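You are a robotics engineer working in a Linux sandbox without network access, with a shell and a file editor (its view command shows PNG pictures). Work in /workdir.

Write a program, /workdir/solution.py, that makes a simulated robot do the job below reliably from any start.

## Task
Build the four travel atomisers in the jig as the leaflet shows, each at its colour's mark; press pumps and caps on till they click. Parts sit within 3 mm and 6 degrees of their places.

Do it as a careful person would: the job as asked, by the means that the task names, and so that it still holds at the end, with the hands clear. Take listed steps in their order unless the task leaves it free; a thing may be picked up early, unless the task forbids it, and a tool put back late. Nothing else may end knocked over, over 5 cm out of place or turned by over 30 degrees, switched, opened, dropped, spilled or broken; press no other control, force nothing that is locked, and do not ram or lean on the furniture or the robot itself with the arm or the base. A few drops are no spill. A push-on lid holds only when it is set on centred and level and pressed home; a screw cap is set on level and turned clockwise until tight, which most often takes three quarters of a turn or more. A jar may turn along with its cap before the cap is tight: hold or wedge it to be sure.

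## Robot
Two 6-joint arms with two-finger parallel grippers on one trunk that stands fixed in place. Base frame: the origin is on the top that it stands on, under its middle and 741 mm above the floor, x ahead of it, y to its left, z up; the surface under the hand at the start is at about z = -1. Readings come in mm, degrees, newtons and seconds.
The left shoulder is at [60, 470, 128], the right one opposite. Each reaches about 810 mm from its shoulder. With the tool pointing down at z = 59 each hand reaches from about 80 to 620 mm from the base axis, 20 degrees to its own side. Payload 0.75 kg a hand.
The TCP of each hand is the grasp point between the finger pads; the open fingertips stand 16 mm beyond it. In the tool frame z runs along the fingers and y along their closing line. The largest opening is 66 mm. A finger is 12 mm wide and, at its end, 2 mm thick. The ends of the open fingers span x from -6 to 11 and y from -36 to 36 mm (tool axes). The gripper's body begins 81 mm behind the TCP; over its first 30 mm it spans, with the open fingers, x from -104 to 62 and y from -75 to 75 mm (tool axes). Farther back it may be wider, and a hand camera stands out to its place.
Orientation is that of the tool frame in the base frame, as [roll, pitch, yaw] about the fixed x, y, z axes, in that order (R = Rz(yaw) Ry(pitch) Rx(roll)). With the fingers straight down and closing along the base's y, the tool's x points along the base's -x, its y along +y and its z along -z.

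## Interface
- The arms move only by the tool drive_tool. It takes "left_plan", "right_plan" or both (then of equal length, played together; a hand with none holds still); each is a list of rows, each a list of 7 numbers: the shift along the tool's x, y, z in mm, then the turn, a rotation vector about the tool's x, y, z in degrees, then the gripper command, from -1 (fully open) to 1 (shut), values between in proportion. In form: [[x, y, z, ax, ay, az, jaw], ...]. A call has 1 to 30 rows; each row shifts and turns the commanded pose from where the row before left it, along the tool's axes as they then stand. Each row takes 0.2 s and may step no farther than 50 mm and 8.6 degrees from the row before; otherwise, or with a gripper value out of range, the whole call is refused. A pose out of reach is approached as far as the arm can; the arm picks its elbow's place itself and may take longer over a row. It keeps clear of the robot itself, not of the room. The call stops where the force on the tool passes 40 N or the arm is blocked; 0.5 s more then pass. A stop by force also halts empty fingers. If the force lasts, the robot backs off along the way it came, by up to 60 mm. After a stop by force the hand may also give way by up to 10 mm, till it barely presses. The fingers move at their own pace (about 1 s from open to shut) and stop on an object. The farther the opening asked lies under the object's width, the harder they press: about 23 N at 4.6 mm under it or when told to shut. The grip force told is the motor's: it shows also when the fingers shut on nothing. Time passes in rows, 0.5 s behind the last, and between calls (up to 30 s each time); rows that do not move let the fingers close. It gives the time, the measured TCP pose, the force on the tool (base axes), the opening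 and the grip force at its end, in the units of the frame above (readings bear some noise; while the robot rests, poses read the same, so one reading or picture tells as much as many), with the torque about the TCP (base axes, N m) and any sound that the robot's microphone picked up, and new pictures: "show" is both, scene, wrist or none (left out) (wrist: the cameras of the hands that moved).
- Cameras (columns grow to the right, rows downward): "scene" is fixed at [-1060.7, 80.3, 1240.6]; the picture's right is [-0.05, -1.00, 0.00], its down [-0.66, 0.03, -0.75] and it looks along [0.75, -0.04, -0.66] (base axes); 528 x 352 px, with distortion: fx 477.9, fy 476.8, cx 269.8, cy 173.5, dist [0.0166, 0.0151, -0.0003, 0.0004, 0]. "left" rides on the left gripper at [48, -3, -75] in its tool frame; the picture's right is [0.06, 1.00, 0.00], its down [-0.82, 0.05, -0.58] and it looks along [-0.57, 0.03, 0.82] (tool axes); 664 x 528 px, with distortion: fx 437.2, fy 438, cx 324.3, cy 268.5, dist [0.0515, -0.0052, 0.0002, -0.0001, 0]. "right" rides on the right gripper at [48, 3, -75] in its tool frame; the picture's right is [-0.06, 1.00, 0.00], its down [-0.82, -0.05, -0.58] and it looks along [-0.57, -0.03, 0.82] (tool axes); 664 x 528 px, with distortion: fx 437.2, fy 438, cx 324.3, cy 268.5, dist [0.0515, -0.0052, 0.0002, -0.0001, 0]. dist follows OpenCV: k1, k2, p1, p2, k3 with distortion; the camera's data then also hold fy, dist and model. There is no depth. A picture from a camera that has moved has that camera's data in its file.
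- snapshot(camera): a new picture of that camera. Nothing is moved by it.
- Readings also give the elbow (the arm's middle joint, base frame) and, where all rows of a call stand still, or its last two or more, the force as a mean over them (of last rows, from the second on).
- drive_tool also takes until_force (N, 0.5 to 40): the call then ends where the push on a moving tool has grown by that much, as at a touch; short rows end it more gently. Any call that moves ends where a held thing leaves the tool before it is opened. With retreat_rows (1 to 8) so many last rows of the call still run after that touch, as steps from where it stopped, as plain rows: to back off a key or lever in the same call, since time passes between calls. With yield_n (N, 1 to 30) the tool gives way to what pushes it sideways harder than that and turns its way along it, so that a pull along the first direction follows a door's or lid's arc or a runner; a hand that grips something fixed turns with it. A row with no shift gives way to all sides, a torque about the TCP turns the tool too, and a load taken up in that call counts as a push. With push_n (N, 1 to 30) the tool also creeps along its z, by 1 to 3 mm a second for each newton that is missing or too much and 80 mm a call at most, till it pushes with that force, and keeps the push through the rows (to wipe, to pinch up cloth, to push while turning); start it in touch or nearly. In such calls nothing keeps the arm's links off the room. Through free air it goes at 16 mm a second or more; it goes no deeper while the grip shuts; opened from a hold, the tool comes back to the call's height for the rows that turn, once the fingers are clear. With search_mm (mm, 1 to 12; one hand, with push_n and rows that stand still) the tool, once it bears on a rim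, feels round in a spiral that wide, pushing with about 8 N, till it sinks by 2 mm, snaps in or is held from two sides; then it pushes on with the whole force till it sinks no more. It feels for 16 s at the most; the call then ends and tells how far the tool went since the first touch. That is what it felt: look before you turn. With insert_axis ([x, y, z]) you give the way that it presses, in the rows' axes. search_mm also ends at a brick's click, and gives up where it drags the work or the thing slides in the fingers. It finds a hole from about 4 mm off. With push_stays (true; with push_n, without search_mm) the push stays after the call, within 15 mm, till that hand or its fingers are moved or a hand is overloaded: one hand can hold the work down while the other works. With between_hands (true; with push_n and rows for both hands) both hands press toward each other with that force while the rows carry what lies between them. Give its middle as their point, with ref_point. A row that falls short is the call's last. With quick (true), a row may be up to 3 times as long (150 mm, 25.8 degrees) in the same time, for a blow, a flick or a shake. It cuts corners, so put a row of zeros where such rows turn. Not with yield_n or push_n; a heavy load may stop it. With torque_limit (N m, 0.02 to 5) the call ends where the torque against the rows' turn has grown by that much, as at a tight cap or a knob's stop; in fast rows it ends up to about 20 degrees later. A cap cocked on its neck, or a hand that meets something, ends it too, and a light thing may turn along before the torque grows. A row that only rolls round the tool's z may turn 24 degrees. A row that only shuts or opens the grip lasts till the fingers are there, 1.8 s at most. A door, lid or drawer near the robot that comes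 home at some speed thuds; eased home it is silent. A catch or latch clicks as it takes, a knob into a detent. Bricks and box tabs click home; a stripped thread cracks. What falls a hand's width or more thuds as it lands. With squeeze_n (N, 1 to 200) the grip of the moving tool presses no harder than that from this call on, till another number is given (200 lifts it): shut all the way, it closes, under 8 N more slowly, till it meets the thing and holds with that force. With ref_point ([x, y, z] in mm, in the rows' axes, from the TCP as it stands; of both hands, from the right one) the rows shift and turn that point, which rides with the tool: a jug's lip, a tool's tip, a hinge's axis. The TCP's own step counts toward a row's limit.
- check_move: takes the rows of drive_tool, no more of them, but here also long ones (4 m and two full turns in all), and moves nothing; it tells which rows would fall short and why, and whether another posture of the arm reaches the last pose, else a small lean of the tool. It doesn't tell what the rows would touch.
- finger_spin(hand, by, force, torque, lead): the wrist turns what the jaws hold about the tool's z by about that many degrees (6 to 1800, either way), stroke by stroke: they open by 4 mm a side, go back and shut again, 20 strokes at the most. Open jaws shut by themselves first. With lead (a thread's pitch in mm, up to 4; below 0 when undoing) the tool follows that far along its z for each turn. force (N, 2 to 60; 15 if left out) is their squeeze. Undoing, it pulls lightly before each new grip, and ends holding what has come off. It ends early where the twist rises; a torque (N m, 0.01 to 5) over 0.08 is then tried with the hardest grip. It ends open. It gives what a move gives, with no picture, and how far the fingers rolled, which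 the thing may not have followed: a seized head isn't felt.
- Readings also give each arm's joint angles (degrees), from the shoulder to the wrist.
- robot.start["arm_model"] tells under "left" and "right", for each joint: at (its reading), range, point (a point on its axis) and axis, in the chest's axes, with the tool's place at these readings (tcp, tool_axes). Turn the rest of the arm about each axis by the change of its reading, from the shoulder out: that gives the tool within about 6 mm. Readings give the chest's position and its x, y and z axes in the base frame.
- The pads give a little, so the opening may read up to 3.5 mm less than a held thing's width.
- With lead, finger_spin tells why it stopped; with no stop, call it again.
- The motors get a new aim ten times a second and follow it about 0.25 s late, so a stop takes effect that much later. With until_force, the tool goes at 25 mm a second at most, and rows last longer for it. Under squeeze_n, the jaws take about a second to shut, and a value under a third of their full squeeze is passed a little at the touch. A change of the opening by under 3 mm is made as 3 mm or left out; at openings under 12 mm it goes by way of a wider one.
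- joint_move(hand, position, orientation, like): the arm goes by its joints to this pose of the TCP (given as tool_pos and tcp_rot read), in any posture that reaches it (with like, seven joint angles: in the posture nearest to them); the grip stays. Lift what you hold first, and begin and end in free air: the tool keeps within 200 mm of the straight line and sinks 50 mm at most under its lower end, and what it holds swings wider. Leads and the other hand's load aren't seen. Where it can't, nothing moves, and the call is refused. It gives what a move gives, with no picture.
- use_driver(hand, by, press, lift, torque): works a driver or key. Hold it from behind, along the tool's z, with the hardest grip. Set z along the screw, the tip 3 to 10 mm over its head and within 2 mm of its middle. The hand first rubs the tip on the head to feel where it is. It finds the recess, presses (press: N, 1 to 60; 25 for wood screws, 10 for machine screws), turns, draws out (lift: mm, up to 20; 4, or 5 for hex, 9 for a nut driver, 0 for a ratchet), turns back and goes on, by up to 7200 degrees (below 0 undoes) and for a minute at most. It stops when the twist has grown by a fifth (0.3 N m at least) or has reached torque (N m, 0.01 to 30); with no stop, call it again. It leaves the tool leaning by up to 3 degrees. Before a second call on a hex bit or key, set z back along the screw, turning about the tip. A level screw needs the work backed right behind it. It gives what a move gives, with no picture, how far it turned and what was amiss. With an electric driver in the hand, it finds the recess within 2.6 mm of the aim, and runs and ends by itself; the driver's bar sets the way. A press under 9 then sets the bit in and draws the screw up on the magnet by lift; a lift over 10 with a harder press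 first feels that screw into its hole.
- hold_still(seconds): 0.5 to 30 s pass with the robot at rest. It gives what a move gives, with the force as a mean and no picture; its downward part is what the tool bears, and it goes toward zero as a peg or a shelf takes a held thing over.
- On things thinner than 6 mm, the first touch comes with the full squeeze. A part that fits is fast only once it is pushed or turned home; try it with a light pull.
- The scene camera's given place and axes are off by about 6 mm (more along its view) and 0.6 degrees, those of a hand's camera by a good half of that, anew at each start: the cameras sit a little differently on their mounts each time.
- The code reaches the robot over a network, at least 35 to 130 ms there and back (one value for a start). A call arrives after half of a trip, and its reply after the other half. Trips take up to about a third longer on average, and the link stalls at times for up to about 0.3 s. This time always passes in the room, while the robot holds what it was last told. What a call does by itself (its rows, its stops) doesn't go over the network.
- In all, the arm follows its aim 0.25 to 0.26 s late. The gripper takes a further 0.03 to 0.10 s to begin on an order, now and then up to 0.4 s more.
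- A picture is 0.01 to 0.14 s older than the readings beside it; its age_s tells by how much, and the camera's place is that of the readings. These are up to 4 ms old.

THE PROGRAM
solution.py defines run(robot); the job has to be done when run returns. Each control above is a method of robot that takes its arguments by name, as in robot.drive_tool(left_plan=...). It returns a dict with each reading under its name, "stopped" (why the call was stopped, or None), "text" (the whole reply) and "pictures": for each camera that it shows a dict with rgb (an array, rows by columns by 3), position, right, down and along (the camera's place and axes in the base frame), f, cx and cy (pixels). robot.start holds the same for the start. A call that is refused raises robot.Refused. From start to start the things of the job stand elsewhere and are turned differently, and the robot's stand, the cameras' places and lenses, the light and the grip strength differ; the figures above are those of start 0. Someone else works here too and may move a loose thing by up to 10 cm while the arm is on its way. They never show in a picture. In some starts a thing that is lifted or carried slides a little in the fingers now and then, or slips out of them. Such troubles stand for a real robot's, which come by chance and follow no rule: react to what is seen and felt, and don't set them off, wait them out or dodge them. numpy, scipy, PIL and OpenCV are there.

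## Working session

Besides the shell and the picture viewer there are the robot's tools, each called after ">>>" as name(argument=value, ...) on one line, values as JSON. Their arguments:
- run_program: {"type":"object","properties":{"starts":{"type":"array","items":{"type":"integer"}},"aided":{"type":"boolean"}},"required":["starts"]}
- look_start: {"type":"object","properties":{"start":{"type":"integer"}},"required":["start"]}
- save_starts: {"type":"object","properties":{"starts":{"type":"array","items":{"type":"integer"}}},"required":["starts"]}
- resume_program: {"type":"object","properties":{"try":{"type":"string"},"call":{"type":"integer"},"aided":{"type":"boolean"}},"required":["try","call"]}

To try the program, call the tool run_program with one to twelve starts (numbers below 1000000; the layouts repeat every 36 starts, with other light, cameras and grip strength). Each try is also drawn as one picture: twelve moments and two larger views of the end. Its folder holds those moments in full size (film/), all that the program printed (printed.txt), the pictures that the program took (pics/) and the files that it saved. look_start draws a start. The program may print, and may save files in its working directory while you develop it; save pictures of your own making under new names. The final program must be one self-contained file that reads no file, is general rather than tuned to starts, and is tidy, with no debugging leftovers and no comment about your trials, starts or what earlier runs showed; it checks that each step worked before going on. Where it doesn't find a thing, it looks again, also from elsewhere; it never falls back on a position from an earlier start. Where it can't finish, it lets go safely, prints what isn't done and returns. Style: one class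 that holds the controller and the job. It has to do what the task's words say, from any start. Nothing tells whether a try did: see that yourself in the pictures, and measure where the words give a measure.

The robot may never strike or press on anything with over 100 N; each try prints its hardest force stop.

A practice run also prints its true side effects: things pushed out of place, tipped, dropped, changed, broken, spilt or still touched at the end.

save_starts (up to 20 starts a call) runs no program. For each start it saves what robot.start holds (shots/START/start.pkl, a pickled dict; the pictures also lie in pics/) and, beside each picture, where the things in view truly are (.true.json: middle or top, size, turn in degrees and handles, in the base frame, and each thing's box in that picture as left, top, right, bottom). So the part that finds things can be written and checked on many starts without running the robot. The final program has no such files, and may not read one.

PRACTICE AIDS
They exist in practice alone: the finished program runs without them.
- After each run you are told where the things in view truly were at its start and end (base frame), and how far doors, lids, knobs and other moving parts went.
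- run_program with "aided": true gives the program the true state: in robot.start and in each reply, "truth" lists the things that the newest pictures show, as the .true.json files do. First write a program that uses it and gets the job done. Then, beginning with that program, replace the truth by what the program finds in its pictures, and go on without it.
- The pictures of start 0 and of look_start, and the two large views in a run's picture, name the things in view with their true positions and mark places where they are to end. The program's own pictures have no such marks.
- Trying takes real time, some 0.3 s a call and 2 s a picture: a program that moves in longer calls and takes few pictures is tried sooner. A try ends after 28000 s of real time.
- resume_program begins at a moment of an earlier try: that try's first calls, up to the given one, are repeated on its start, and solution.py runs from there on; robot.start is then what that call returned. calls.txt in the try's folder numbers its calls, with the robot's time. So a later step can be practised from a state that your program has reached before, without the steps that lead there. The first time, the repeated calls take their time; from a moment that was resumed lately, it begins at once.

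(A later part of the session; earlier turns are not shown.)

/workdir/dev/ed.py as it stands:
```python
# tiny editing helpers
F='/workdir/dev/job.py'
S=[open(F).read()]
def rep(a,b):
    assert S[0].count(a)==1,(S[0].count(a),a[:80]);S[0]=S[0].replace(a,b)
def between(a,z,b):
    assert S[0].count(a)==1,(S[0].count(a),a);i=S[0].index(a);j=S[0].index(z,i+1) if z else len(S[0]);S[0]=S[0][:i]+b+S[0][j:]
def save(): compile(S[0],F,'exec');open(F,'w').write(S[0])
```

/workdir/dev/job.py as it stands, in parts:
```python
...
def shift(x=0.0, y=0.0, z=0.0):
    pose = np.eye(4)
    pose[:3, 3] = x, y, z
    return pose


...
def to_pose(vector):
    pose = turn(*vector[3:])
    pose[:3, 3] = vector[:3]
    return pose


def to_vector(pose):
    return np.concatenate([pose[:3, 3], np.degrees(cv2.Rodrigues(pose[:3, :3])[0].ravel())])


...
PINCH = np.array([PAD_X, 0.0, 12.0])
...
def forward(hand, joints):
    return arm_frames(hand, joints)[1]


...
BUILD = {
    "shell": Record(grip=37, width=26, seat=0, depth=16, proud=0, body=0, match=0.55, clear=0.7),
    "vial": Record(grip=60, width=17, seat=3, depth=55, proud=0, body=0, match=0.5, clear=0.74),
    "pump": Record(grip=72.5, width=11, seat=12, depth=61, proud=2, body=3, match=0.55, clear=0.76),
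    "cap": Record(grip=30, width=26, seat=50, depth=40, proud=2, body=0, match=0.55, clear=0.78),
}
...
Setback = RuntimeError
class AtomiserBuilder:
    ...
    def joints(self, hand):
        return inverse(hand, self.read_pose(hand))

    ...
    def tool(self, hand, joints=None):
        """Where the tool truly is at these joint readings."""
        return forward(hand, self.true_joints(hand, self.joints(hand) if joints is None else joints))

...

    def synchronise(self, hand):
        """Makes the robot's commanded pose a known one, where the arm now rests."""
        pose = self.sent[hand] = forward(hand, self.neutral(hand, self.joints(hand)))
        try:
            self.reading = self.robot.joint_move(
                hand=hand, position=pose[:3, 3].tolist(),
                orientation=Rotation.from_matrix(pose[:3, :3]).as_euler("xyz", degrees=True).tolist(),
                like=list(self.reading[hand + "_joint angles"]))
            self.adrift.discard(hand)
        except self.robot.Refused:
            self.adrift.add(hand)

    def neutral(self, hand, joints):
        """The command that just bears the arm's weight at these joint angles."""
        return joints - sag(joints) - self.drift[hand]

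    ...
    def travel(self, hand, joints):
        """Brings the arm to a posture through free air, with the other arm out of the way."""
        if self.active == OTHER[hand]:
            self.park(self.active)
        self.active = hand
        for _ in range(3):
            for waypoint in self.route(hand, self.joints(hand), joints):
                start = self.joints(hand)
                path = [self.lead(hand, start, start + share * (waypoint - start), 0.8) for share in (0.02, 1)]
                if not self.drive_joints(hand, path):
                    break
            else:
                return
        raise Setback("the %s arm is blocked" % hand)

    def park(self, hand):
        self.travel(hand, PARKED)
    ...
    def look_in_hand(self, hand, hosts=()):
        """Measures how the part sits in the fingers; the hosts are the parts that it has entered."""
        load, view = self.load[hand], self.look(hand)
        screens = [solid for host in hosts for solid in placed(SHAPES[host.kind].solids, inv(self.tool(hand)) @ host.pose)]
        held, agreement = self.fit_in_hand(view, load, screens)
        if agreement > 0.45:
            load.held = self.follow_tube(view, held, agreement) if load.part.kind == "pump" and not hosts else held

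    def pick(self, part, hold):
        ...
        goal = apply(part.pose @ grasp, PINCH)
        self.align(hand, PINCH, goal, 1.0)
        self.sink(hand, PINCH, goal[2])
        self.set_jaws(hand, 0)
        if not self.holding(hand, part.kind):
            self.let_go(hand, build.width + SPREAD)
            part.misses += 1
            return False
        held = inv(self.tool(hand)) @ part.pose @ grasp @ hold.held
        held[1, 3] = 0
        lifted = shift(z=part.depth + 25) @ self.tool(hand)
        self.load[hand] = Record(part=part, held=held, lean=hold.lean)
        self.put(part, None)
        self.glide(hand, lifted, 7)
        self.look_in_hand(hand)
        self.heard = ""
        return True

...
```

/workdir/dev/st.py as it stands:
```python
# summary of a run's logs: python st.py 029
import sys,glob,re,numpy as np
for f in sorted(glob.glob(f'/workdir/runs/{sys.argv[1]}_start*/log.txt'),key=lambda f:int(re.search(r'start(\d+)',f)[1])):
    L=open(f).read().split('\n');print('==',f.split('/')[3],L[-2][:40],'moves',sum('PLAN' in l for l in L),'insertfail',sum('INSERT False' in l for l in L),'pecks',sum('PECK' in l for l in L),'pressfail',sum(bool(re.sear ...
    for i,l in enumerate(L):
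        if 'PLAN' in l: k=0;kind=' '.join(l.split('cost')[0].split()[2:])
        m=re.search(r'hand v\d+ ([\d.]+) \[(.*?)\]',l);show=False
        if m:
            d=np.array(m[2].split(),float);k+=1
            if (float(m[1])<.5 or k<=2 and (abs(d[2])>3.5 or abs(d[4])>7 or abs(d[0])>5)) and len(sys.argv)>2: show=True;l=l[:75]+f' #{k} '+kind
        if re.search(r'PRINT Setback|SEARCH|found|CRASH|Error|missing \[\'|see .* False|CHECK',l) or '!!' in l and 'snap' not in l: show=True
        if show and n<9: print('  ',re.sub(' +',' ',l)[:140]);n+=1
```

```bash
cd /workdir/dev && cat > e1.py <<'E'
from ed import *
rep('''    def synchronise(self, hand):
        """Makes the robot's commanded pose a known one, where the arm now rests."""
        pose = self.sent[hand] = forward(hand, self.neutral(hand, self.joints(hand)))
''','''    def synchronise(self, hand, command=None):
        """Makes the robot's commanded pose a known one: the given one, or that for where the arm now rests."""
        pose = self.sent[hand] = forward(hand, self.neutral(hand, self.joints(hand))) if command is None else command
''')
rep("""            else:
                return
        raise Setback("the %s arm is blocked" % hand)""","""            else:
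                self.synchronise(hand, self.sent[hand])
                return
        raise Setback("the %s arm is blocked" % hand)""")
rep("""        held = inv(self.tool(hand)) @ part.pose @ grasp @ hold.held
        held[1, 3] = 0
""","""        miss = to_vector(inv(self.tool(hand) @ shift(*PINCH)) @ part.pose @ grasp @ shift(*PINCH))
        held = shift(*PINCH) @ to_pose(miss * [1, 0, 1, 0, 1, 0]) @ shift(*-PINCH) @ hold.held
""")
rep("        if agreement > 0.45:\n            load.held","        if agreement > BUILD[load.part.kind].match:\n            load.held")
save()
E
python e1.py; python st.py 030 | grep -v "^==" | cut -c1-150; grep -h "see v" ../runs/030_*/log.txt | grep cap | awk '{print $7}' | sort -n | head -30 | tr '\n' ' '; ./lg 030_start16 1100 1145; ./lg 030_start20 1225 1305
```

```text
   963/1136 PRINT Setback: the cap does not go in
   1592/1824 PRINT Setback: the cap does not go in
   1985/2172 PRINT Setback: the cap does not go in
   2002/2194 see v299 gold cap False 0.00 [0. 0. 0.] [316. -25.9 76.4]/0 
   2002/2194 SEARCH gold cap [316. -25.9 54.4]
   2006/2206 found [315.5 -26.5 78.4]/0 
   2006/2206 see v301 teal cap False 0.00 [0. 0. 0.] [315.1 -80.3 76.4]/0 
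   2006/2206 SEARCH teal cap [315.1 -80.3 54.4]
   2010/2218 found [315.7 -80.2 78.4]/0 
   923/1239 see v167 pink cap False 0.00 [0. 0. 0.] [227.9 86.1 77.7]/0 T[219, 85, 77]/0
   923/1239 SEARCH pink cap [227.9 86.1 55.7]
   927/1250 found [228. 85.3 79.7]/0 T[219, 85, 77]/0
   927/1250 see v169 gold cap False 0.00 [0. 0. 0.] [238.9 33.5 77.7]/0 T[230, 33, 77]/0
   927/1250 SEARCH gold cap [238.9 33.5 55.7]
   931/1262 found [238.7 33. 79.7]/0 T[230, 33, 77]/0
   931/1262 see v171 teal cap False 0.00 [0. 0. 0.] [249.7 -20. 77.7]/0 T[242, -20, 77]/0
   931/1262 SEARCH teal cap [249.7 -20. 55.7]
   935/1274 found [250.1 -20.2 79.7]/0 T[242, -20, 77]/0
   137/243 !! ["left hand out of reach, approached as far as the arm can: row 3 (row 3: the arm would meet the robot's body; short by 7.0 mm an
   1133/1381 see v168 purple cap False 0.35 [0. 0. 0.] [ 107.8 -230.7 4.6]/90 T[108, -245, 9]/90
   1133/1381 SEARCH purple cap [ 107.8 -230.7 4.6]
   1137/1386 found [ 109.8 -245.5 5.6]/90 T[108, -245, 9]/90
   1215/1485 see v181 pink cap False 0.00 [0. 0. 0.] [203.2 13.7 71.9]/0 T[203, 14, 74]/0
   1215/1485 SEARCH pink cap [203.2 13.7 49.9]
   1219/1498 found [203.7 13.6 73.9]/0 T[203, 14, 74]/0
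   1219/1498 see v183 gold cap False 0.00 [0. 0. 0.] [210.4 -39.3 71.9]/0 T[209, -40, 74]/0
   1219/1498 SEARCH gold cap [210.4 -39.3 49.9]
   197/319 see v61 gold shell False 0.47 [0. 0. 0.] [271.3 160.1 9.5]/90 T[278, 165, 13]/90
   198/320 SEARCH gold shell [271.3 160.1 9.5]
   202/326 found [276.4 162.1 8.3]/90 T[278, 165, 13]/90
   1144/1460 see v190 pink cap False 0.00 [0. 0. 0.] [154. 163.3 75.6]/0 T[156, 165, 78]/0
   1144/1460 SEARCH pink cap [154. 163.3 53.6]
   1148/1471 found [153.4 163.7 77.6]/0 T[156, 165, 78]/0
   1148/1471 see v192 gold cap False 0.00 [0. 0. 0.] [157.4 108.8 75.6]/0 T[161, 111, 78]/0
   1148/1471 SEARCH gold cap [157.4 108.8 53.6]
   1152/1484 found [156.8 108.3 77.6]/0 T[161, 111, 78]/0
   996/1318 see v175 pink cap False 0.00 [0. 0. 0.] [271. 118.8 77.5]/0 T[268, 117, 77]/0
   996/1318 SEARCH pink cap [271. 118.8 55.5]
   1000/1330 found [270.3 118.1 79.5]/0 T[268, 117, 77]/0
   1000/1330 see v177 gold cap False 0.00 [0. 0. 0.] [276.1 64.5 77.5]/0 T[273, 63, 77]/0
   1000/1330 SEARCH gold cap [276.1 64.5 55.5]
   1004/1343 found [276. 64.3 79.5]/0 T[273, 63, 77]/0
   1004/1343 see v179 teal cap False 0.00 [0. 0. 0.] [280.9 10.7 77.5]/0 T[278, 9, 77]/0
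   1004/1343 SEARCH teal cap [280.9 10.7 55.5]
   1008/1357 found [280.7 10.3 79.5]/0 T[278, 9, 77]/0
   907/1244 see v161 pink cap False 0.00 [0. 0. 0.] [270.4 35.3 76.5]/0 T[273, 33, 77]/0
   907/1244 SEARCH pink cap [270.4 35.3 54.5]
   911/1256 found [270.5 35.1 78.5]/0 T[273, 33, 77]/0
   911/1256 see v163 gold cap False 0.00 [0. 0. 0.] [260.6 -17.5 76.5]/0 T[264, -20, 77]/0
   911/1256 SEARCH gold cap [260.6 -17.5 54.5]
   915/1269 found [260.4 -17.4 78.5]/0 T[264, -20, 77]/0
   915/1269 see v165 teal cap False 0.00 [0. 0. 0.] [250.9 -70.6 76.5]/0 T[254, -73, 77]/0
   915/1269 SEARCH teal cap [250.9 -70.6 54.5]
   919/1282 found [250.6 -71. 78.5]/0 T[254, -73, 77]/0
   167/271 !! ["left hand out of reach, approached as far as the arm can: row 2 (row 2: the arm would meet the robot's body; short by 4.0 mm an
   661/793 PRINT Setback: the pump does not go in
   813/933 PRINT Setback: the pump does not go in
   965/1076 PRINT Setback: the pump does not go in
   1254/1404 see v172 pink cap False 0.53 [0. 0. 0.] [ 373.5 -135.8 9.2]/90 T[368, -135, 8]/90
   1254/1404 SEARCH pink cap [ 373.5 -135.8 9.2]
   1260/1419 found [ 372.6 -135.8 7.5]/90 T[368, -135, 8]/90
   1299/1464 see v181 pink cap False 0.38 [0. 0. 0.] [ 198.6 -260.6 7.4]/90 T[196, -249, 8]/90
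   1299/1464 SEARCH pink cap [ 198.6 -260.6 7.4]
   908/1161 see v156 teal cap False 0.00 [0. 0. 0.] [144.3 -49.3 1.6]/90 T[68, -67, 4]/90
   909/1162 SEARCH teal cap [144.3 -49.3 1.6]
   915/1176 found [ 68.8 -65. 2.6]/90 T[68, -67, 4]/90
   1113/1428 see v185 pink cap False 0.00 [0. 0. 0.] [259.1 49.6 68. ]/0 T[257, 48, 69]/0
   1113/1428 SEARCH pink cap [259.1 49.6 46. ]
   1117/1441 found [259.1 49.3 70. ]/0 T[257, 48, 69]/0
   1117/1441 see v187 gold cap False 0.00 [0. 0. 0.] [272.4 -2. 68. ]/0 T[271, -3, 69]/0
   1117/1441 SEARCH gold cap [272.4 -2. 46. ]
   1121/1453 found [272.3 -2.9 70. ]/0 T[271, -3, 69]/0
   909/1194 see v162 pink cap False 0.00 [0. 0. 0.] [270.3 5.6 75.6]/0 T[270, 3, 75]/0
   909/1194 SEARCH pink cap [270.3 5.6 53.6]
   913/1207 found [270. 5.5 77.6]/0 T[270, 3, 75]/0
   913/1207 see v164 gold cap False 0.00 [0. 0. 0.] [275.8 -48.2 75.6]/0 T[275, -51, 75]/0
   913/1207 SEARCH gold cap [275.8 -48.2 53.6]
   917/1219 found [275.5 -48.4 77.6]/0 T[275, -51, 75]/0
   917/1219 see v166 teal cap False 0.00 [0. 0. 0.] [ 279.7 -102.3 75.6]/0 T[280, -104, 75]/0
   917/1219 SEARCH teal cap [ 279.7 -102.3 53.6]
   921/1232 found [ 280. -102. 77.6]/0 T[280, -104, 75]/0
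   1102/1381 see v182 pink cap False 0.00 [0. 0. 0.] [295. 60.2 69.1]/0 T[291, 59, 70]/0
   1102/1381 SEARCH pink cap [295. 60.2 47.1]
   1106/1394 found [293.9 59.7 71.1]/0 T[291, 59, 70]/0
   1106/1394 see v184 gold cap False 0.00 [0. 0. 0.] [283.8 6.6 69.1]/0 T[281, 5, 70]/0
   1106/1394 SEARCH gold cap [283.8 6.6 47.1]
   1110/1407 found [284.2 6.3 71.1]/0 T[281, 5, 70]/0
   1110/1407 see v186 teal cap False 0.00 [0. 0. 0.] [275.3 -46.2 69.1]/0 T[272, -48, 70]/0
   1110/1407 SEARCH teal cap [275.3 -46.2 47.1]
   1114/1419 found [274.7 -46.4 71.1]/0 T[272, -48, 70]/0
   956/1367 see v170 pink cap False 0.00 [0. 0. 0.] [267.4 87.2 67.7]/0 T[271, 89, 70]/0
   956/1367 SEARCH pink cap [267.4 87.2 45.7]
   960/1379 found [266.4 86.1 69.7]/0 T[271, 89, 70]/0
   960/1379 see v172 gold cap False 0.00 [0. 0. 0.] [262.2 32.8 67.7]/0 T[268, 35, 70]/0
   960/1379 SEARCH gold cap [262.2 32.8 45.7]
   964/1393 found [262. 32.3 69.7]/0 T[268, 35, 70]/0
   964/1393 see v174 teal cap False 0.00 [0. 0. 0.] [258.6 -21.7 67.7]/0 T[265, -20, 70]/0
   964/1393 SEARCH teal cap [258.6 -21.7 45.7]
   968/1408 found [258.7 -20.7 69.7]/0 T[265, -20, 70]/0
   514/690 PRINT Setback: the pump has turned in the fingers
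   1150/1492 see v194 pink cap False 0.00 [0. 0. 0.] [284.5 97.9 75.8]/0 T[287, 96, 75]/0
   1150/1492 SEARCH pink cap [284.5 97.9 53.8]
   1154/1504 found [283.5 96.8 77.8]/0 T[287, 96, 75]/0
   1154/1504 see v196 gold cap False 0.00 [0. 0. 0.] [278.1 43.4 75.8]/0 T[281, 42, 75]/0
   1154/1504 SEARCH gold cap [278.1 43.4 53.8]
   1158/1517 found [278.2 43.1 77.8]/0 T[281, 42, 75]/0
   1158/1517 see v198 teal cap False 0.00 [0. 0. 0.] [273.3 -10.5 75.8]/0 T[275, -12, 75]/0
   1158/1517 SEARCH teal cap [273.3 -10.5 53.8]
0.00 0.00 0.00 0.00 0.00 0.00 0.00 0.00 0.00 0.00 0.00 0.00 0.00 0.00 0.00 0.00 0.00 0.00 0.00 0.00 0.00 0.00 0.00 0.00 0.00 0.00 0.00 0.00 0.00 0.00 1101 see v163 purple cap True 0.69 [0.1 -0.5 1.] [65.3 -93.2 7.8]/90 T[65, -93, 9]/90
1101 PLAN purple cap right -110 cost 0.6 0.3 room 16 14 to None [131.8 -221.8] 90 [80 8 124 28 35 113] [64 1 134 23 56 43]
1104 see v164 purple cap True 0.92 [-0. -0. -1.2] [65.2 -93.2 6.6]/90 T[65, -93, 9]/90
1106 see v165 purple cap True 0.90 [0.2 -0.1 0.] [65.4 -93.4 6.7]/90 T[65, -93, 9]/90
1112 align n1 1.1 sink n4 -0.4 
1115 hand v166 0.89 [0.1 0.1 -0.2 -0.3 -0.1] 24.8 [65.5 -96.3 29.2]/91 T[65, -96, 31]/91
1119 hand v167 0.81 [0.3 -0. -0.2 0.1 -2.1] 24.8 [112.6 -225. 29.4]/92 T[110, -225, 32]/90
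1129 sink n9 13.7 [-2.3 -5.3 3. -0.1 1.7] F[-3. -8. 14.] T[106, -230, 9]/90
1133 see v168 purple cap False 0.35 [0. 0. 0.] [107.8 -230.7 4.6]/90 T[108, -245, 9]/90
1133 SEARCH purple cap [107.8 -230.7 4.6]
1137 found [109.8 -245.5 5.6]/90 T[108, -245, 9]/90
1139 see v171 purple cap True 0.87 [0. 0.4 1.2] [109.8 -245. 6.9]/90 T[108, -245, 9]/90
1139 PLAN purple cap right 55 cost 1.0 1.7 room 14 23 to None [125. -255.] 0 [110 -2 148 -42 52 -43] [97 19 122 -24 87 159]
1142 see v172 purple cap True 0.93 [-1.4 -0.3 -0.1] [108.4 -245.3 6.8]/90 T[108, -245, 9]/90
1144 see v173 purple cap True 0.93 [0.1 -0.1 0.] [108.5 -245.4 6.8]/90 T[108, -245, 9]/90
1229 align n2 0.1 sink n4 4.9 [2.1 0.9 4.4 1.1 0.] F[-4. -15. 7.] T[241, 143, 58]/1
1229 PECK
1232 hand v170 0.89 [0. -0. -0. -0. -0.] 9.8 [243.2 140.4 65.4]/1 T[241, 143, 64]/1
1235 align n1 0.2 sink n2 0.6 [0.3 2.9 0.1 1.5 0.6] F[-7. -18. 2.] T[239, 142, 54]/2
1235 INSERT True [0.3 2.9 0.1 1.5 0.6] F[-7. -18. 2.] T[239, 142, 54]/2
1239 see v171 pump True 0.89 [-0.2 -1.5 -0.] [243.2 135.8 55.1]/0 T[240, 139, 53]/0
1246 align n1 0.0 sink n3 -0.4 
1247 tip [-0.2 0.5 -0.9] z [0.2 1.2] F [3. -3. 11.] T[240, 139, 53]/1
1248 tip [-0.6 0.5 -1.1] z [0.1 1.2] F [-2. 4. 14.] T[240, 139, 52]/1
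1249 tip [-0.6 0.6 -1.1] z [0.1 1.2] F [-0. -1. 18.] T[240, 140, 52]/1
1250 !! ['heard: snap']
1250 tip [-1.1 1. -2.1] z [-0.1 1.3] F [-1. -2. 22.] T[240, 139, 51]/1
1251 tip [-0.6 1.3 -1.7] z [0.1 1.4] F [-0. 3. -4.] T[240, 140, 52]/1
1252 PRESS pump left True 3.1 [62 6 98 -3 74 3] T[240, 139, 52]/0
1252 DUMP pump0 cpu 74
1254 see v172 pink cap False 0.53 [0. 0. 0.] [373.5 -135.8 9.2]/90 T[368, -135, 8]/90
1254 SEARCH pink cap [373.5 -135.8 9.2]
1260 found [372.6 -135.8 7.5]/90 T[368, -135, 8]/90
1262 see v175 pink cap True 0.74 [0.7 -0.1 0.3] [373.3 -135.9 7.9]/90 T[368, -135, 8]/90
1264 see v176 pink cap True 0.60 [0.1 0.7 0.1] [373.4 -135.3 8.]/90 T[368, -135, 8]/90
1264 PLAN pink cap right -90 cost 0.6 0.2 room 9 17 to None [221.4 -260.] 90 [46 27 91 2 62 40] [56 -3 137 2 47 72]
1267 see v177 pink cap True 0.96 [-0.6 -0.1 0.5] [372.8 -135.3 8.5]/90 T[368, -135, 8]/90
1269 see v178 pink cap True 0.96 [0. -0.1 0.] [372.8 -135.4 8.6]/90 T[368, -135, 8]/90
1276 align n3 1.1 sink n3 -0.1 
1279 hand v179 0.81 [0.3 0.3 -0. -0.1 -0.3] 25.0 [373.5 -136.2 33.8]/90 T[369, -135, 33]/90
1283 hand v180 0.89 [0. -0. 0.1 -0.1 0.3] 25.0 [202.8 -253.3 36.5]/90 T[198, -251, 36]/90
1295 sink n11 14.1 [-1.9 -5.8 0.1 0.2 1.] F[-8. -9. 13.] T[193, -259, 8]/90
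1299 see v181 pink cap False 0.38 [0. 0. 0.] [198.6 -260.6 7.4]/90 T[196, -249, 8]/90
1299 SEARCH pink cap [198.6 -260.6 7.4]
1303 found [200.9 -250.8 8.]/90 T[196, -249, 8]/90
1305 see v184 pink cap True 0.84 [1.2 -0.5 -0.1] [202.2 -251.2 7.9]/90 T[196, -249, 8]/90
1305 PLAN pink cap right 45 cost 1.9 1.7 room 13 20 to None [125. 195.] 0 [91 8 141 -49 60 -32] [79 44 69 34 28 -41]
```

```bash
cd /workdir
cp dev/job.py dev/job_031.py; cat solution.py
```

```text
import sys; sys.path.insert(0,'/workdir/dev')
from spy import *
def run(robot): main(robot)
```

>>> run_program(starts=[26,27,28,29,30,31,32,33,34,35,50,56], aided=true)

```text
start 26: the program ran to its end; ended at 1282 s after 973 calls; force stops 0; side effects: none; picture: runs/031_start26/film.png
truly, at the start (base frame, mm): pink shell middle [361.0, -5.0, 24.0], turned 111.0 degrees; glass vial middle [281.0, 334.0, 35.0], turned -85.0 degrees; gold shell middle [436.0, -10.0, 24.0], turned -133.0 degrees; glass vial middle [286.0, 286.0, 35.0], turned -85.0 degrees; teal shell middle [458.0, 369.0, 24.0], turned -102.0 degrees; glass vial middle [290.0, 238.0, 35.0], turned -85.0 degrees; purple shell middle [376.0, 416.0, 24.0], turned -24.0 degrees; glass vial middle [295.0, 191.0, 35.0], turned -85.0 degrees; pink cap middle [283.0, -445.0, 8.0], turned -91.0 degrees; gold cap middle [402.0, -219.0, 8.0], turned 38.0 degrees; teal cap middle [228.0, -375.0, 8.0], turned 111.0 degrees; purple cap middle [365.0, -89.0, 8.0], turned 24.0 degrees; vial holder middle [288.0, 262.0, 9.0], turned -85.0 degrees; pump holder middle [234.0, -187.0, 25.0], turned -66.0 degrees; leaflet middle [603.0, -48.0, 127.0], turned -93.0 degrees
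truly, at the end (base frame, mm): pink shell middle [293.0, 72.0, 30.0], turned 107.0 degrees; gold shell middle [288.0, 18.0, 30.0], turned -116.0 degrees; teal shell middle [283.0, -36.0, 30.0], turned -155.0 degrees; purple shell middle [278.0, -90.0, 30.0], turned -68.0 degrees; glass vial middle [278.0, -89.0, 39.0], turned -88.0 degrees; pink cap middle [293.0, 72.0, 73.0], turned -80.0 degrees; gold cap middle [288.0, 18.0, 73.0], turned -10.0 degrees; teal cap middle [283.0, -36.0, 73.0], turned -72.0 degrees; spray pump middle [278.0, -89.0, 52.0], turned -53.0 degrees; purple cap middle [278.0, -90.0, 73.0], turned -31.0 degrees; vial holder middle [287.0, 264.0, 9.0], turned -85.0 degrees; pump holder middle [234.0, -187.0, 25.0], turned -66.0 degrees

start 27: the program ran to its end; ended at 1288 s after 1041 calls; force stops 0; side effects: none; picture: runs/031_start27/film.png
truly, at the start (base frame, mm): pink shell middle [315.0, 35.0, 20.0], turned 120.0 degrees; glass vial middle [268.0, 417.0, 31.0], turned -117.0 degrees; gold shell middle [105.0, 60.0, 20.0], turned 112.0 degrees; glass vial middle [246.0, 374.0, 31.0], turned -117.0 degrees; teal shell middle [240.0, 500.0, 20.0], turned -135.0 degrees; glass vial middle [224.0, 332.0, 31.0], turned -117.0 degrees; purple shell middle [437.0, 498.0, 20.0], turned -101.0 degrees; glass vial middle [201.0, 289.0, 31.0], turned -117.0 degrees; spray pump middle [306.0, -98.0, 36.0], turned -68.0 degrees; pink cap middle [211.0, -369.0, 4.0], turned -99.0 degrees; spray pump middle [324.0, -143.0, 36.0], turned -68.0 degrees; gold cap middle [195.0, -125.0, 4.0], turned 25.0 degrees; spray pump middle [341.0, -188.0, 36.0], turned -68.0 degrees; teal cap middle [511.0, -247.0, 4.0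], turned -127.0 degrees; spray pump middle [359.0, -232.0, 36.0], turned -68.0 degrees; purple cap middle [220.0, -222.0, 4.0], turned -134.0 degrees
truly, at the end (base frame, mm): pink shell middle [252.0, 155.0, 26.0], turned 108.0 degrees; gold shell middle [256.0, 102.0, 26.0], turned 151.0 degrees; teal shell middle [260.0, 48.0, 26.0], turned 159.0 degrees; purple shell middle [264.0, -6.0, 26.0], turned -158.0 degrees; pink cap middle [252.0, 155.0, 69.0], turned -108.0 degrees; gold cap middle [256.0, 102.0, 69.0], turned -74.0 degrees; teal cap middle [260.0, 48.0, 69.0], turned -44.0 degrees; purple cap middle [264.0, -6.0, 69.0], turned 114.0 degrees; vial holder middle [233.0, 354.0, 5.0], turned -118.0 degrees; leaflet middle [504.0, 224.0, 123.0], turned -75.0 degrees; pump holder middle [331.0, -167.0, 21.0], turned -69.0 degrees

start 28: the program ran to its end; ended at 1523 s after 1201 calls; force stops 0; side effects: none; picture: runs/031_start28/film.png
truly, at the start (base frame, mm): pink shell middle [254.0, 509.0, 24.0], turned -56.0 degrees; glass vial middle [238.0, 388.0, 35.0], turned -95.0 degrees; gold shell middle [338.0, 340.0, 24.0], turned 85.0 degrees; glass vial middle [234.0, 341.0, 35.0], turned -95.0 degrees; teal shell middle [344.0, 172.0, 24.0], turned -26.0 degrees; glass vial middle [230.0, 293.0, 35.0], turned -95.0 degrees; purple shell middle [93.0, 124.0, 24.0], turned 127.0 degrees; glass vial middle [226.0, 245.0, 35.0], turned -95.0 degrees; spray pump middle [343.0, -57.0, 40.0], turned -93.0 degrees; pink cap middle [174.0, -171.0, 8.0], turned 15.0 degrees; spray pump middle [340.0, -105.0, 40.0], turned -93.0 degrees; gold cap middle [378.0, -311.0, 8.0], turned 19.0 degrees; spray pump middle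 [337.0, -153.0, 40.0], turned -93.0 degrees; teal cap middle [129.0, 47.0, 8.0], turned -121.0 degrees; spray pump middle [334.0, -201.0, 40.0], turned -93.0 degrees; purple cap middle [410.0, -396.0, 8.0], turned -47.0 degrees
truly, at the end (base frame, mm): pink shell middle [241.0, 108.0, 30.0], turned -143.0 degrees; gold shell middle [244.0, 55.0, 30.0], turned 42.0 degrees; teal shell middle [248.0, 1.0, 30.0], turned -50.0 degrees; purple shell middle [252.0, -53.0, 30.0], turned 143.0 degrees; pink cap middle [241.0, 108.0, 73.0], turned -76.0 degrees; gold cap middle [244.0, 55.0, 73.0], turned 90.0 degrees; teal cap middle [248.0, 1.0, 73.0], turned -115.0 degrees; purple cap middle [252.0, -53.0, 73.0], turned -98.0 degrees; vial holder middle [232.0, 317.0, 9.0], turned -95.0 degrees

start 29: the program ran to its end; ended at 1451 s after 1068 calls; force stops 0; side effects: none; picture: runs/031_start29/film.png
truly, at the start (base frame, mm): pink shell middle [220.0, -8.0, 20.0], turned 164.0 degrees; glass vial middle [360.0, 343.0, 31.0], turned -79.0 degrees; gold shell middle [192.0, -85.0, 20.0], turned -30.0 degrees; glass vial middle [370.0, 296.0, 31.0], turned -79.0 degrees; teal shell middle [113.0, 54.0, 20.0], turned 121.0 degrees; glass vial middle [379.0, 248.0, 31.0], turned -79.0 degrees; purple shell middle [425.0, -6.0, 20.0], turned -123.0 degrees; glass vial middle [388.0, 201.0, 31.0], turned -79.0 degrees; spray pump middle [428.0, -162.0, 36.0], turned -83.0 degrees; pink cap middle [400.0, 111.0, 4.0], turned 34.0 degrees; spray pump middle [434.0, -210.0, 36.0], turned -83.0 degrees; spray pump middle [439.0, -258.0, 36.0], turned -83.0 degrees; teal cap middle [357.0, -147.0, 4.0], turned 75.0 degrees; spray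 pump middle [445.0, -305.0, 36.0], turned -83.0 degrees; purple cap middle [290.0, -232.0, 4.0], turned -150.0 degrees; pump holder middle [436.0, -234.0, 21.0], turned -83.0 degrees
truly, at the end (base frame, mm): pink shell middle [269.0, 117.0, 26.0], turned 175.0 degrees; gold shell middle [273.0, 63.0, 26.0], turned -17.0 degrees; teal shell middle [277.0, 10.0, 26.0], turned 156.0 degrees; purple shell middle [281.0, -45.0, 26.0], turned -140.0 degrees; pink cap middle [269.0, 117.0, 69.0], turned 179.0 degrees; gold cap middle [273.0, 63.0, 69.0], turned -84.0 degrees; teal cap middle [277.0, 10.0, 69.0], turned -53.0 degrees; purple cap middle [281.0, -45.0, 69.0], turned 136.0 degrees; vial holder middle [372.0, 273.0, 5.0], turned -79.0 degrees; pump holder middle [435.0, -234.0, 21.0], turned -84.0 degrees

start 30: the program ran to its end; ended at 1267 s after 994 calls; force stops 0; side effects: none; picture: runs/031_start30/film.png
truly, at the start (base frame, mm): pink shell middle [356.0, 450.0, 26.0], turned -7.0 degrees; glass vial middle [425.0, 338.0, 37.0], turned -97.0 degrees; gold shell middle [45.0, 277.0, 26.0], turned -2.0 degrees; glass vial middle [419.0, 290.0, 37.0], turned -97.0 degrees; teal shell middle [232.0, 307.0, 26.0], turned -90.0 degrees; glass vial middle [413.0, 242.0, 37.0], turned -97.0 degrees; purple shell middle [256.0, 361.0, 26.0], turned -124.0 degrees; glass vial middle [407.0, 195.0, 37.0], turned -97.0 degrees; spray pump middle [301.0, -109.0, 42.0], turned -106.0 degrees; pink cap middle [147.0, -295.0, 10.0], turned -166.0 degrees; spray pump middle [288.0, -156.0, 42.0], turned -106.0 degrees; gold cap middle [353.0, -291.0, 10.0], turned 112.0 degrees; spray pump middle [275.0, -202.0, 42.0],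 turned -106.0 degrees; teal cap middle [118.0, -135.0, 10.0], turned 55.0 degrees; spray pump middle [262.0, -248.0, 42.0], turned -106.0 degrees; purple cap middle [365.0, -183.0, 10.0], turned -21.0 degrees
truly, at the end (base frame, mm): pink shell middle [269.0, 94.0, 32.0], turned -59.0 degrees; gold shell middle [263.0, 40.0, 32.0], turned -1.0 degrees; teal shell middle [257.0, -14.0, 32.0], turned -111.0 degrees; purple shell middle [251.0, -68.0, 32.0], turned -167.0 degrees; pink cap middle [269.0, 94.0, 75.0], turned -71.0 degrees; gold cap middle [263.0, 40.0, 75.0], turned 12.0 degrees; teal cap middle [257.0, -14.0, 75.0], turned 148.0 degrees; purple cap middle [251.0, -68.0, 75.0], turned 134.0 degrees; vial holder middle [414.0, 267.0, 11.0], turned -98.0 degrees; pump holder middle [281.0, -179.0, 27.0], turned -105.0 degrees

start 31: the program ran to its end; ended at 1350 s after 1066 calls; force stops 0; side effects: none; picture: runs/031_start31/film.png
truly, at the start (base frame, mm): pink shell middle [261.0, 401.0, 25.0], turned 20.0 degrees; glass vial middle [362.0, 261.0, 36.0], turned -83.0 degrees; gold shell middle [469.0, -73.0, 25.0], turned -26.0 degrees; glass vial middle [367.0, 213.0, 36.0], turned -83.0 degrees; teal shell middle [287.0, 280.0, 25.0], turned 34.0 degrees; glass vial middle [373.0, 166.0, 36.0], turned -83.0 degrees; purple shell middle [353.0, 46.0, 25.0], turned -82.0 degrees; glass vial middle [379.0, 118.0, 36.0], turned -83.0 degrees; spray pump middle [420.0, -205.0, 41.0], turned -118.0 degrees; pink cap middle [389.0, -35.0, 9.0], turned 106.0 degrees; spray pump middle [398.0, -248.0, 41.0], turned -118.0 degrees; gold cap middle [248.0, -210.0, 9.0], turned -162.0 degrees; spray pump middle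 [376.0, -290.0, 41.0], turned -118.0 degrees; teal cap middle [200.0, 29.0, 9.0], turned 162.0 degrees; spray pump middle [353.0, -333.0, 41.0], turned -118.0 degrees; purple cap middle [185.0, -309.0, 9.0], turned 152.0 degrees
truly, at the end (base frame, mm): pink shell middle [298.0, 103.0, 31.0], turned -12.0 degrees; gold shell middle [294.0, 49.0, 31.0], turned -8.0 degrees; teal shell middle [291.0, -5.0, 31.0], turned 13.0 degrees; purple shell middle [287.0, -59.0, 31.0], turned -88.0 degrees; glass vial middle [287.0, -59.0, 40.0], turned -89.0 degrees; pink cap middle [298.0, 103.0, 74.0], turned -83.0 degrees; gold cap middle [294.0, 49.0, 74.0], turned 84.0 degrees; teal cap middle [291.0, -5.0, 74.0], turned -22.0 degrees; spray pump middle [287.0, -59.0, 53.0], turned -83.0 degrees; purple cap middle [287.0, -59.0, 74.0], turned 107.0 degrees; pump holder middle [385.0, -270.0, 26.0], turned -117.0 degrees; vial holder middle [370.0, 189.0, 10.0], turned -83.0 degrees

start 32: the program ran to its end; ended at 1329 s after 1061 calls; force stops 0; side effects: none; picture: runs/031_start32/film.png
truly, at the start (base frame, mm): pink shell middle [339.0, 12.0, 28.0], turned -132.0 degrees; glass vial middle [378.0, 286.0, 39.0], turned -89.0 degrees; gold shell middle [211.0, 219.0, 28.0], turned -151.0 degrees; glass vial middle [378.0, 238.0, 39.0], turned -89.0 degrees; teal shell middle [135.0, 351.0, 28.0], turned 176.0 degrees; glass vial middle [379.0, 190.0, 39.0], turned -89.0 degrees; purple shell middle [116.0, 265.0, 28.0], turned 78.0 degrees; glass vial middle [379.0, 142.0, 39.0], turned -89.0 degrees; spray pump middle [329.0, -208.0, 44.0], turned -82.0 degrees; pink cap middle [210.0, -122.0, 12.0], turned -70.0 degrees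; spray pump middle [336.0, -256.0, 44.0], turned -82.0 degrees; gold cap middle [213.0, -278.0, 12.0], turned -83.0 degrees; spray pump middle [342.0, -303.0, 44.0], turned -82.0 degrees; teal cap middle [354.0, -51.0, 12.0], turned 159.0 degrees; spray pump middle [349.0, -351.0, 44.0], turned -82.0 degrees; purple cap middle [471.0, -374.0, 12.0], turned -135.0 degrees
truly, at the end (base frame, mm): pink shell middle [287.0, 44.0, 34.0], turned -91.0 degrees; gold shell middle [293.0, -10.0, 34.0], turned -156.0 degrees; teal shell middle [297.0, -64.0, 34.0], turned -53.0 degrees; glass vial middle [297.0, -64.0, 43.0], turned -132.0 degrees; purple shell middle [303.0, -118.0, 34.0], turned -154.0 degrees; glass vial middle [303.0, -118.0, 43.0], turned -82.0 degrees; pink cap middle [287.0, 44.0, 78.0], turned 123.0 degrees; gold cap middle [293.0, -10.0, 78.0], turned 105.0 degrees; spray pump middle [297.0, -64.0, 57.0], turned -52.0 degrees; teal cap middle [297.0, -64.0, 78.0], turned -44.0 degrees; spray pump middle [303.0, -118.0, 57.0], turned -47.0 degrees; purple cap middle [303.0, -118.0, 78.0], turned 85.0 degrees; pump holder middle [338.0, -280.0, 29.0], turned -82.0 degrees; vial holder middle [376.0, 215.0, 13.0], turned -90.0 degrees

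start 33: the program ran to its end; ended at 1309 s after 974 calls; force stops 0; side effects: none; picture: runs/031_start33/film.png
truly, at the start (base frame, mm): pink shell middle [204.0, 5.0, 26.0], turned 166.0 degrees; glass vial middle [269.0, 270.0, 37.0], turned -72.0 degrees; gold shell middle [331.0, 43.0, 26.0], turned -125.0 degrees; glass vial middle [284.0, 225.0, 37.0], turned -72.0 degrees; teal shell middle [100.0, 349.0, 26.0], turned 26.0 degrees; glass vial middle [299.0, 179.0, 37.0], turned -72.0 degrees; purple shell middle [78.0, 57.0, 26.0], turned -23.0 degrees; glass vial middle [314.0, 134.0, 37.0], turned -72.0 degrees; spray pump middle [239.0, -233.0, 42.0], turned -65.0 degrees; pink cap middle [169.0, -320.0, 10.0], turned 83.0 degrees; spray pump middle [260.0, -276.0, 42.0], turned -65.0 degrees; gold cap middle [116.0, -74.0, 10.0], turned -147.0 degrees; teal cap middle [515.0, -327.0, 10.0], turned -105.0 degrees; spray pump middle [300.0, -363.0, 42.0], turned -65.0 degrees; purple cap middle [336.0, -147.0, 10.0], turned -25.0 degrees; pump holder middle [270.0, -298.0, 27.0], turned -65.0 degrees
truly, at the end (base frame, mm): pink shell middle [239.0, 59.0, 32.0], turned 113.0 degrees; gold shell middle [246.0, 5.0, 32.0], turned -92.0 degrees; teal shell middle [253.0, -49.0, 32.0], turned -122.0 degrees; purple shell middle [259.0, -102.0, 32.0], turned -4.0 degrees; pink cap middle [239.0, 59.0, 75.0], turned -83.0 degrees; gold cap middle [246.0, 5.0, 75.0], turned -21.0 degrees; teal cap middle [253.0, -49.0, 75.0], turned 19.0 degrees; purple cap middle [259.0, -102.0, 75.0], turned -132.0 degrees; pump holder middle [269.0, -298.0, 27.0], turned -65.0 degrees; vial holder middle [292.0, 202.0, 11.0], turned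 -72.0 degrees

start 34: the program ran to its end; ended at 1572 s after 1199 calls; force stops 0; side effects: none; picture: runs/031_start34/film.png
truly, at the start (base frame, mm): pink shell middle [360.0, 81.0, 26.0], turned 32.0 degrees; glass vial middle [294.0, 343.0, 37.0], turned -73.0 degrees; gold shell middle [378.0, -11.0, 26.0], turned 3.0 degrees; glass vial middle [308.0, 297.0, 37.0], turned -73.0 degrees; teal shell middle [223.0, 171.0, 26.0], turned -174.0 degrees; glass vial middle [322.0, 251.0, 37.0], turned -73.0 degrees; purple shell middle [152.0, 366.0, 26.0], turned -102.0 degrees; glass vial middle [336.0, 205.0, 37.0], turned -73.0 degrees; spray pump middle [333.0, -252.0, 42.0], turned -77.0 degrees; pink cap middle [199.0, 11.0, 10.0], turned -168.0 degrees; spray pump middle [343.0, -299.0, 42.0], turned -77.0 degrees; gold cap middle [506.0, -224.0, 10.0], turned 86.0 degrees; spray pump middle [354.0, -346.0, 42.0], turned -77.0 degrees; teal cap middle [198.0, -226.0, 10.0], turned -19.0 degrees; spray pump middle [364.0, -393.0, 42.0], turned -77.0 degrees; purple cap middle [409.0, -130.0, 10.0], turned 1.0 degrees
truly, at the end (base frame, mm): pink shell middle [267.0, 48.0, 32.0], turned 22.0 degrees; gold shell middle [277.0, -6.0, 32.0], turned -7.0 degrees; teal shell middle [287.0, -58.0, 32.0], turned -179.0 degrees; glass vial middle [287.0, -59.0, 41.0], turned -103.0 degrees; purple shell middle [296.0, -111.0, 32.0], turned 97.0 degrees; glass vial middle [296.0, -111.0, 41.0], turned -79.0 degrees; pink cap middle [267.0, 48.0, 75.0], turned -104.0 degrees; gold cap middle [277.0, -6.0, 75.0], turned -102.0 degrees; spray pump middle [287.0, -59.0, 54.0], turned -40.0 degrees; teal cap middle [287.0, -58.0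, 75.0], turned 68.0 degrees; spray pump middle [296.0, -111.0, 54.0], turned -37.0 degrees; purple cap middle [296.0, -111.0, 75.0], turned -165.0 degrees; pump holder middle [348.0, -323.0, 27.0], turned -78.0 degrees; vial holder middle [315.0, 274.0, 11.0], turned -74.0 degrees

start 35: the program ran to its end; ended at 1341 s after 1012 calls; force stops 0; side effects: none; picture: runs/031_start35/film.png
truly, at the start (base frame, mm): pink shell middle [262.0, -4.0, 28.0], turned 71.0 degrees; glass vial middle [230.0, 262.0, 39.0], turned -57.0 degrees; gold shell middle [76.0, -38.0, 28.0], turned 156.0 degrees; glass vial middle [256.0, 222.0, 39.0], turned -57.0 degrees; teal shell middle [109.0, 261.0, 28.0], turned 149.0 degrees; glass vial middle [283.0, 181.0, 39.0], turned -57.0 degrees; purple shell middle [96.0, 336.0, 28.0], turned 155.0 degrees; glass vial middle [309.0, 141.0, 39.0], turned -57.0 degrees; spray pump middle [340.0, -257.0, 44.0], turned -121.0 degrees; pink cap middle [314.0, -177.0, 12.0], turned 11.0 degrees; spray pump middle [315.0, -298.0, 44.0], turned -121.0 degrees; gold cap middle [325.0, -479.0, 12.0], turned -177.0 degrees; spray pump middle [290.0, -339.0, 44.0], turned -121.0 degrees; spray pump middle [265.0, -380.0, 44.0], turned -121.0 degrees; purple cap middle [341.0, -67.0, 12.0], turned -110.0 degrees; vial holder middle [270.0, 202.0, 13.0], turned -57.0 degrees
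truly, at the end (base frame, mm): pink shell middle [190.0, 46.0, 34.0], turned 65.0 degrees; gold shell middle [192.0, -8.0, 34.0], turned 80.0 degrees; teal shell middle [194.0, -61.0, 34.0], turned 146.0 degrees; purple shell middle [197.0, -116.0, 34.0], turned 19.0 degrees; pink cap middle [190.0, 46.0, 77.0], turned -69.0 degrees; gold cap middle [192.0, -8.0, 77.0], turned 160.0 degrees; teal cap middle [194.0, -61.0, 77.0], turned -103.0 degrees; purple cap middle [197.0, -116.0, 77.0], turned 151.0 degrees; pump holder middle [302.0, -319.0, 29.0], turned -122.0 degrees; vial holder middle [269.0, 203.0, 13.0], turned -57.0 degrees

start 50: the program ran to its end; ended at 1492 s after 1100 calls; force stops 0; side effects: none; picture: runs/031_start50/film.png
truly, at the start (base frame, mm): pink shell middle [152.0, 99.0, 26.0], turned 134.0 degrees; glass vial middle [337.0, 263.0, 37.0], turned -115.0 degrees; gold shell middle [127.0, 286.0, 26.0], turned 34.0 degrees; glass vial middle [316.0, 220.0, 37.0], turned -115.0 degrees; teal shell middle [139.0, 221.0, 26.0], turned -22.0 degrees; glass vial middle [296.0, 176.0, 37.0], turned -115.0 degrees; purple shell middle [269.0, 362.0, 26.0], turned -129.0 degrees; glass vial middle [276.0, 133.0, 37.0], turned -115.0 degrees; spray pump middle [335.0, -225.0, 42.0], turned -101.0 degrees; pink cap middle [205.0, -231.0, 10.0], turned -1.0 degrees; spray pump middle [327.0, -272.0, 42.0], turned -101.0 degrees; gold cap middle [469.0, -169.0, 10.0], turned -28.0 degrees; spray pump middle [318.0, -319.0, 42.0], turned -101.0 degrees; teal cap middle [458.0, -44.0, 10.0], turned -78.0 degrees; spray pump middle [309.0, -366.0, 42.0], turned -101.0 degrees; purple cap middle [192.0, -62.0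, 10.0], turned -150.0 degrees
truly, at the end (base frame, mm): pink shell middle [314.0, 31.0, 32.0], turned 145.0 degrees; gold shell middle [315.0, -23.0, 32.0], turned 70.0 degrees; teal shell middle [314.0, -77.0, 32.0], turned 7.0 degrees; purple shell middle [315.0, -131.0, 32.0], turned -53.0 degrees; glass vial middle [315.0, -131.0, 41.0], turned -142.0 degrees; pink cap middle [314.0, 31.0, 75.0], turned -122.0 degrees; gold cap middle [315.0, -23.0, 75.0], turned 26.0 degrees; teal cap middle [314.0, -77.0, 75.0], turned 113.0 degrees; purple cap middle [315.0, -131.0, 75.0], turned 100.0 degrees; pump holder middle [320.0, -296.0, 27.0], turned -101.0 degrees; vial holder middle [305.0, 196.0, 11.0], turned -115.0 degrees

start 56: the program ran to its end; ended at 1604 s after 1225 calls; force stops 1, the hardest at 40 N; side effects: none; picture: runs/031_start56/film.png
truly, at the start (base frame, mm): pink shell middle [351.0, 522.0, 24.0], turned -86.0 degrees; glass vial middle [306.0, 344.0, 35.0], turned -84.0 degrees; gold shell middle [198.0, 477.0, 24.0], turned -36.0 degrees; glass vial middle [311.0, 296.0, 35.0], turned -84.0 degrees; teal shell middle [51.0, 242.0, 24.0], turned -111.0 degrees; glass vial middle [315.0, 249.0, 35.0], turned -84.0 degrees; purple shell middle [417.0, 447.0, 24.0], turned 4.0 degrees; glass vial middle [320.0, 201.0, 35.0], turned -84.0 degrees; spray pump middle [298.0, -103.0, 40.0], turned -88.0 degrees; pink cap middle [368.0, -135.0, 8.0], turned -48.0 degrees; spray pump middle [300.0, -151.0, 40.0], turned -88.0 degrees; gold cap middle [157.0, 30.0, 8.0], turned 53.0 degrees; spray pump middle [302.0, -199.0, 40.0], turned -88.0 degrees; teal cap middle [339.0, 11.0, 8.0], turned 100.0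 degrees; purple cap middle [101.0, -320.0, 8.0], turned -49.0 degrees; leaflet middle [496.0, 166.0, 127.0], turned -93.0 degrees
truly, at the end (base frame, mm): pink shell middle [240.0, 139.0, 30.0], turned -157.0 degrees; teal shell middle [241.0, 31.0, 30.0], turned -85.0 degrees; purple shell middle [242.0, -24.0, 30.0], turned -55.0 degrees; glass vial middle [242.0, -24.0, 39.0], turned -106.0 degrees; pink cap middle [240.0, 139.0, 73.0], turned -51.0 degrees; gold cap middle [241.0, 85.0, 73.0], turned -91.0 degrees; teal cap middle [241.0, 31.0, 73.0], turned -84.0 degrees; spray pump middle [242.0, -24.0, 52.0], turned -59.0 degrees; purple cap middle [242.0, -24.0, 73.0], turned 73.0 degrees; vial holder middle [312.0, 274.0, 9.0], turned -84.0 degrees; pump holder middle [301.0, -177.0, 25.0], turned -88.0 degrees; leaflet middle [496.0, 166.0, 127.0], turned -93.0 degrees
```

```bash
cd /workdir/dev && python st.py 031 v; python t19.py 031 | head -4
```

```text
== 031_start26 973/1282 END [4, 4, 4, 4] moves 21 insertfail 0 pecks 1 pressfail 0
== 031_start27 1041/1288 END [4, 4, 4, 4] moves 20 insertfail 1 pecks 5 pressfail 0
== 031_start28 1201/1523 END [4, 4, 4, 4] moves 23 insertfail 2 pecks 16 pressfail 0
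   868/1076 see v143 gold cap False 0.00 [0. 0. 0.] [ 387.3 -306. 10.9]/90 T[437, -288, 8]/90
   869/1078 SEARCH gold cap [ 387.3 -306. 10.9]
   875/1085 found [ 446.6 -282.9 10.1]/90 T[437, -288, 8]/90
== 031_start29 1068/1451 END [4, 4, 4, 4] moves 24 insertfail 0 pecks 1 pressfail 0
   645/880 see v115 pink cap False 0.00 [0. 0. 0.] [139.5 179.8 14.7]/0 T[126, 81, 4]/90
   646/881 SEARCH pink cap [139.5 179.8 14.7]
   652/889 found [123.6 82.4 6.1]/90 T[126, 81, 4]/90
== 031_start30 994/1267 END [4, 4, 4, 4] moves 21 insertfail 0 pecks 2 pressfail 0
   355/465 hand v75 0.83 [-0.1 -0.4 -6.3 -0.3 0.1] 15.3 [426.3 289.4 79.5] #1 vial left 10
== 031_start31 1066/1350 END [4, 4, 4, 4] moves 22 insertfail 0 pecks 6 pressfail 0
== 031_start32 1061/1329 END [4, 4, 4, 4] moves 22 insertfail 0 pecks 0 pressfail 0
   184/273 !! ["left hand out of reach, approached as far as the arm can: row 3 (row 3: the arm would meet the robot's body; short by 7.0 mm an
   782/986 see v132 teal cap False 0.06 [0. 0. 0.] [351.2 -53.2 12.1]/90 T[365, -151, 12]/90
   782/986 SEARCH teal cap [351.2 -53.2 12.1]
   791/1001 found [ 361.9 -153.8 12.3]/90 T[365, -151, 12]/90
== 031_start33 974/1309 END [4, 4, 4, 4] moves 21 insertfail 0 pecks 0 pressfail 0
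== 031_start34 1199/1572 END [4, 4, 4, 4] moves 25 insertfail 0 pecks 8 pressfail 0
   931/1218 see v155 teal cap False 0.19 [0. 0. 0.] [ 125.9 -259.3 26.5]/0 T[118, -274, 10]/90
   931/1218 SEARCH teal cap [ 125.9 -259.3 26.5]
   937/1226 found [ 121.8 -273.5 9.3]/90 T[118, -274, 10]/90
   1082/1414 see v179 purple cap False 0.38 [0. 0. 0.] [ 168.5 -166.6 8. ]/90 T[164, -156, 10]/90
   1082/1414 SEARCH purple cap [ 168.5 -166.6 8. ]
   1088/1421 found [ 167.4 -155.5 8.5]/90 T[164, -156, 10]/90
== 031_start35 1012/1341 END [4, 4, 4, 4] moves 21 insertfail 0 pecks 1 pressfail 0
== 031_start50 1100/1492 END [4, 4, 4, 4] moves 23 insertfail 0 pecks 4 pressfail 0
== 031_start56 1225/1604 END [4, 4, 4, 4] moves 26 insertfail 1 pecks 3 pressfail 0
   214/317 !! ["left hand out of reach, approached as far as the arm can: row 2 (row 2: the arm would meet the robot's body; short by 3.0 mm an
   1064/1400 see v171 purple cap False 0.00 [0. 0. 0.] [ 104.6 -322.2 7. ]/90 T[157, -374, 8]/90
   1065/1401 SEARCH purple cap [ 104.6 -322.2 7. ]
   1071/1408 found [ 161.9 -376.5 7. ]/90 T[157, -374, 8]/90
   1081/1426 !! ["right hand out of reach, approached as far as the arm can: row 4 (row 4: the arm would meet the robot's body; short by 6.0 mm
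ok 031 l 2 [ 0.8 -0.   0.4 -0.8 -0.2  0.5  0.  28.5] [ 0.4  0.1  0.1  0.4  0.4  0.5  0.   3.5]
FAIL 031 l 1 [-0.5  0.4 -0.2 -0.8 -1.3  1.   0.  32. ] [ 0.  0.  0.  0.  0.  0.  0.  0.]
ok 031 r 35 [ 0.2 -0.3 -0.   0.6  0.7  0.7  0.  16. ] [ 0.6  0.8  0.7  0.6  0.6  0.6  0.2  7.7]
FAIL 031 r 10 [ 0.4 -0.2 -0.3  0.5  0.6  0.6  0.1 19.9] [ 0.7  1.3  0.5  0.5  0.4  0.5  0.3  6.6]
```

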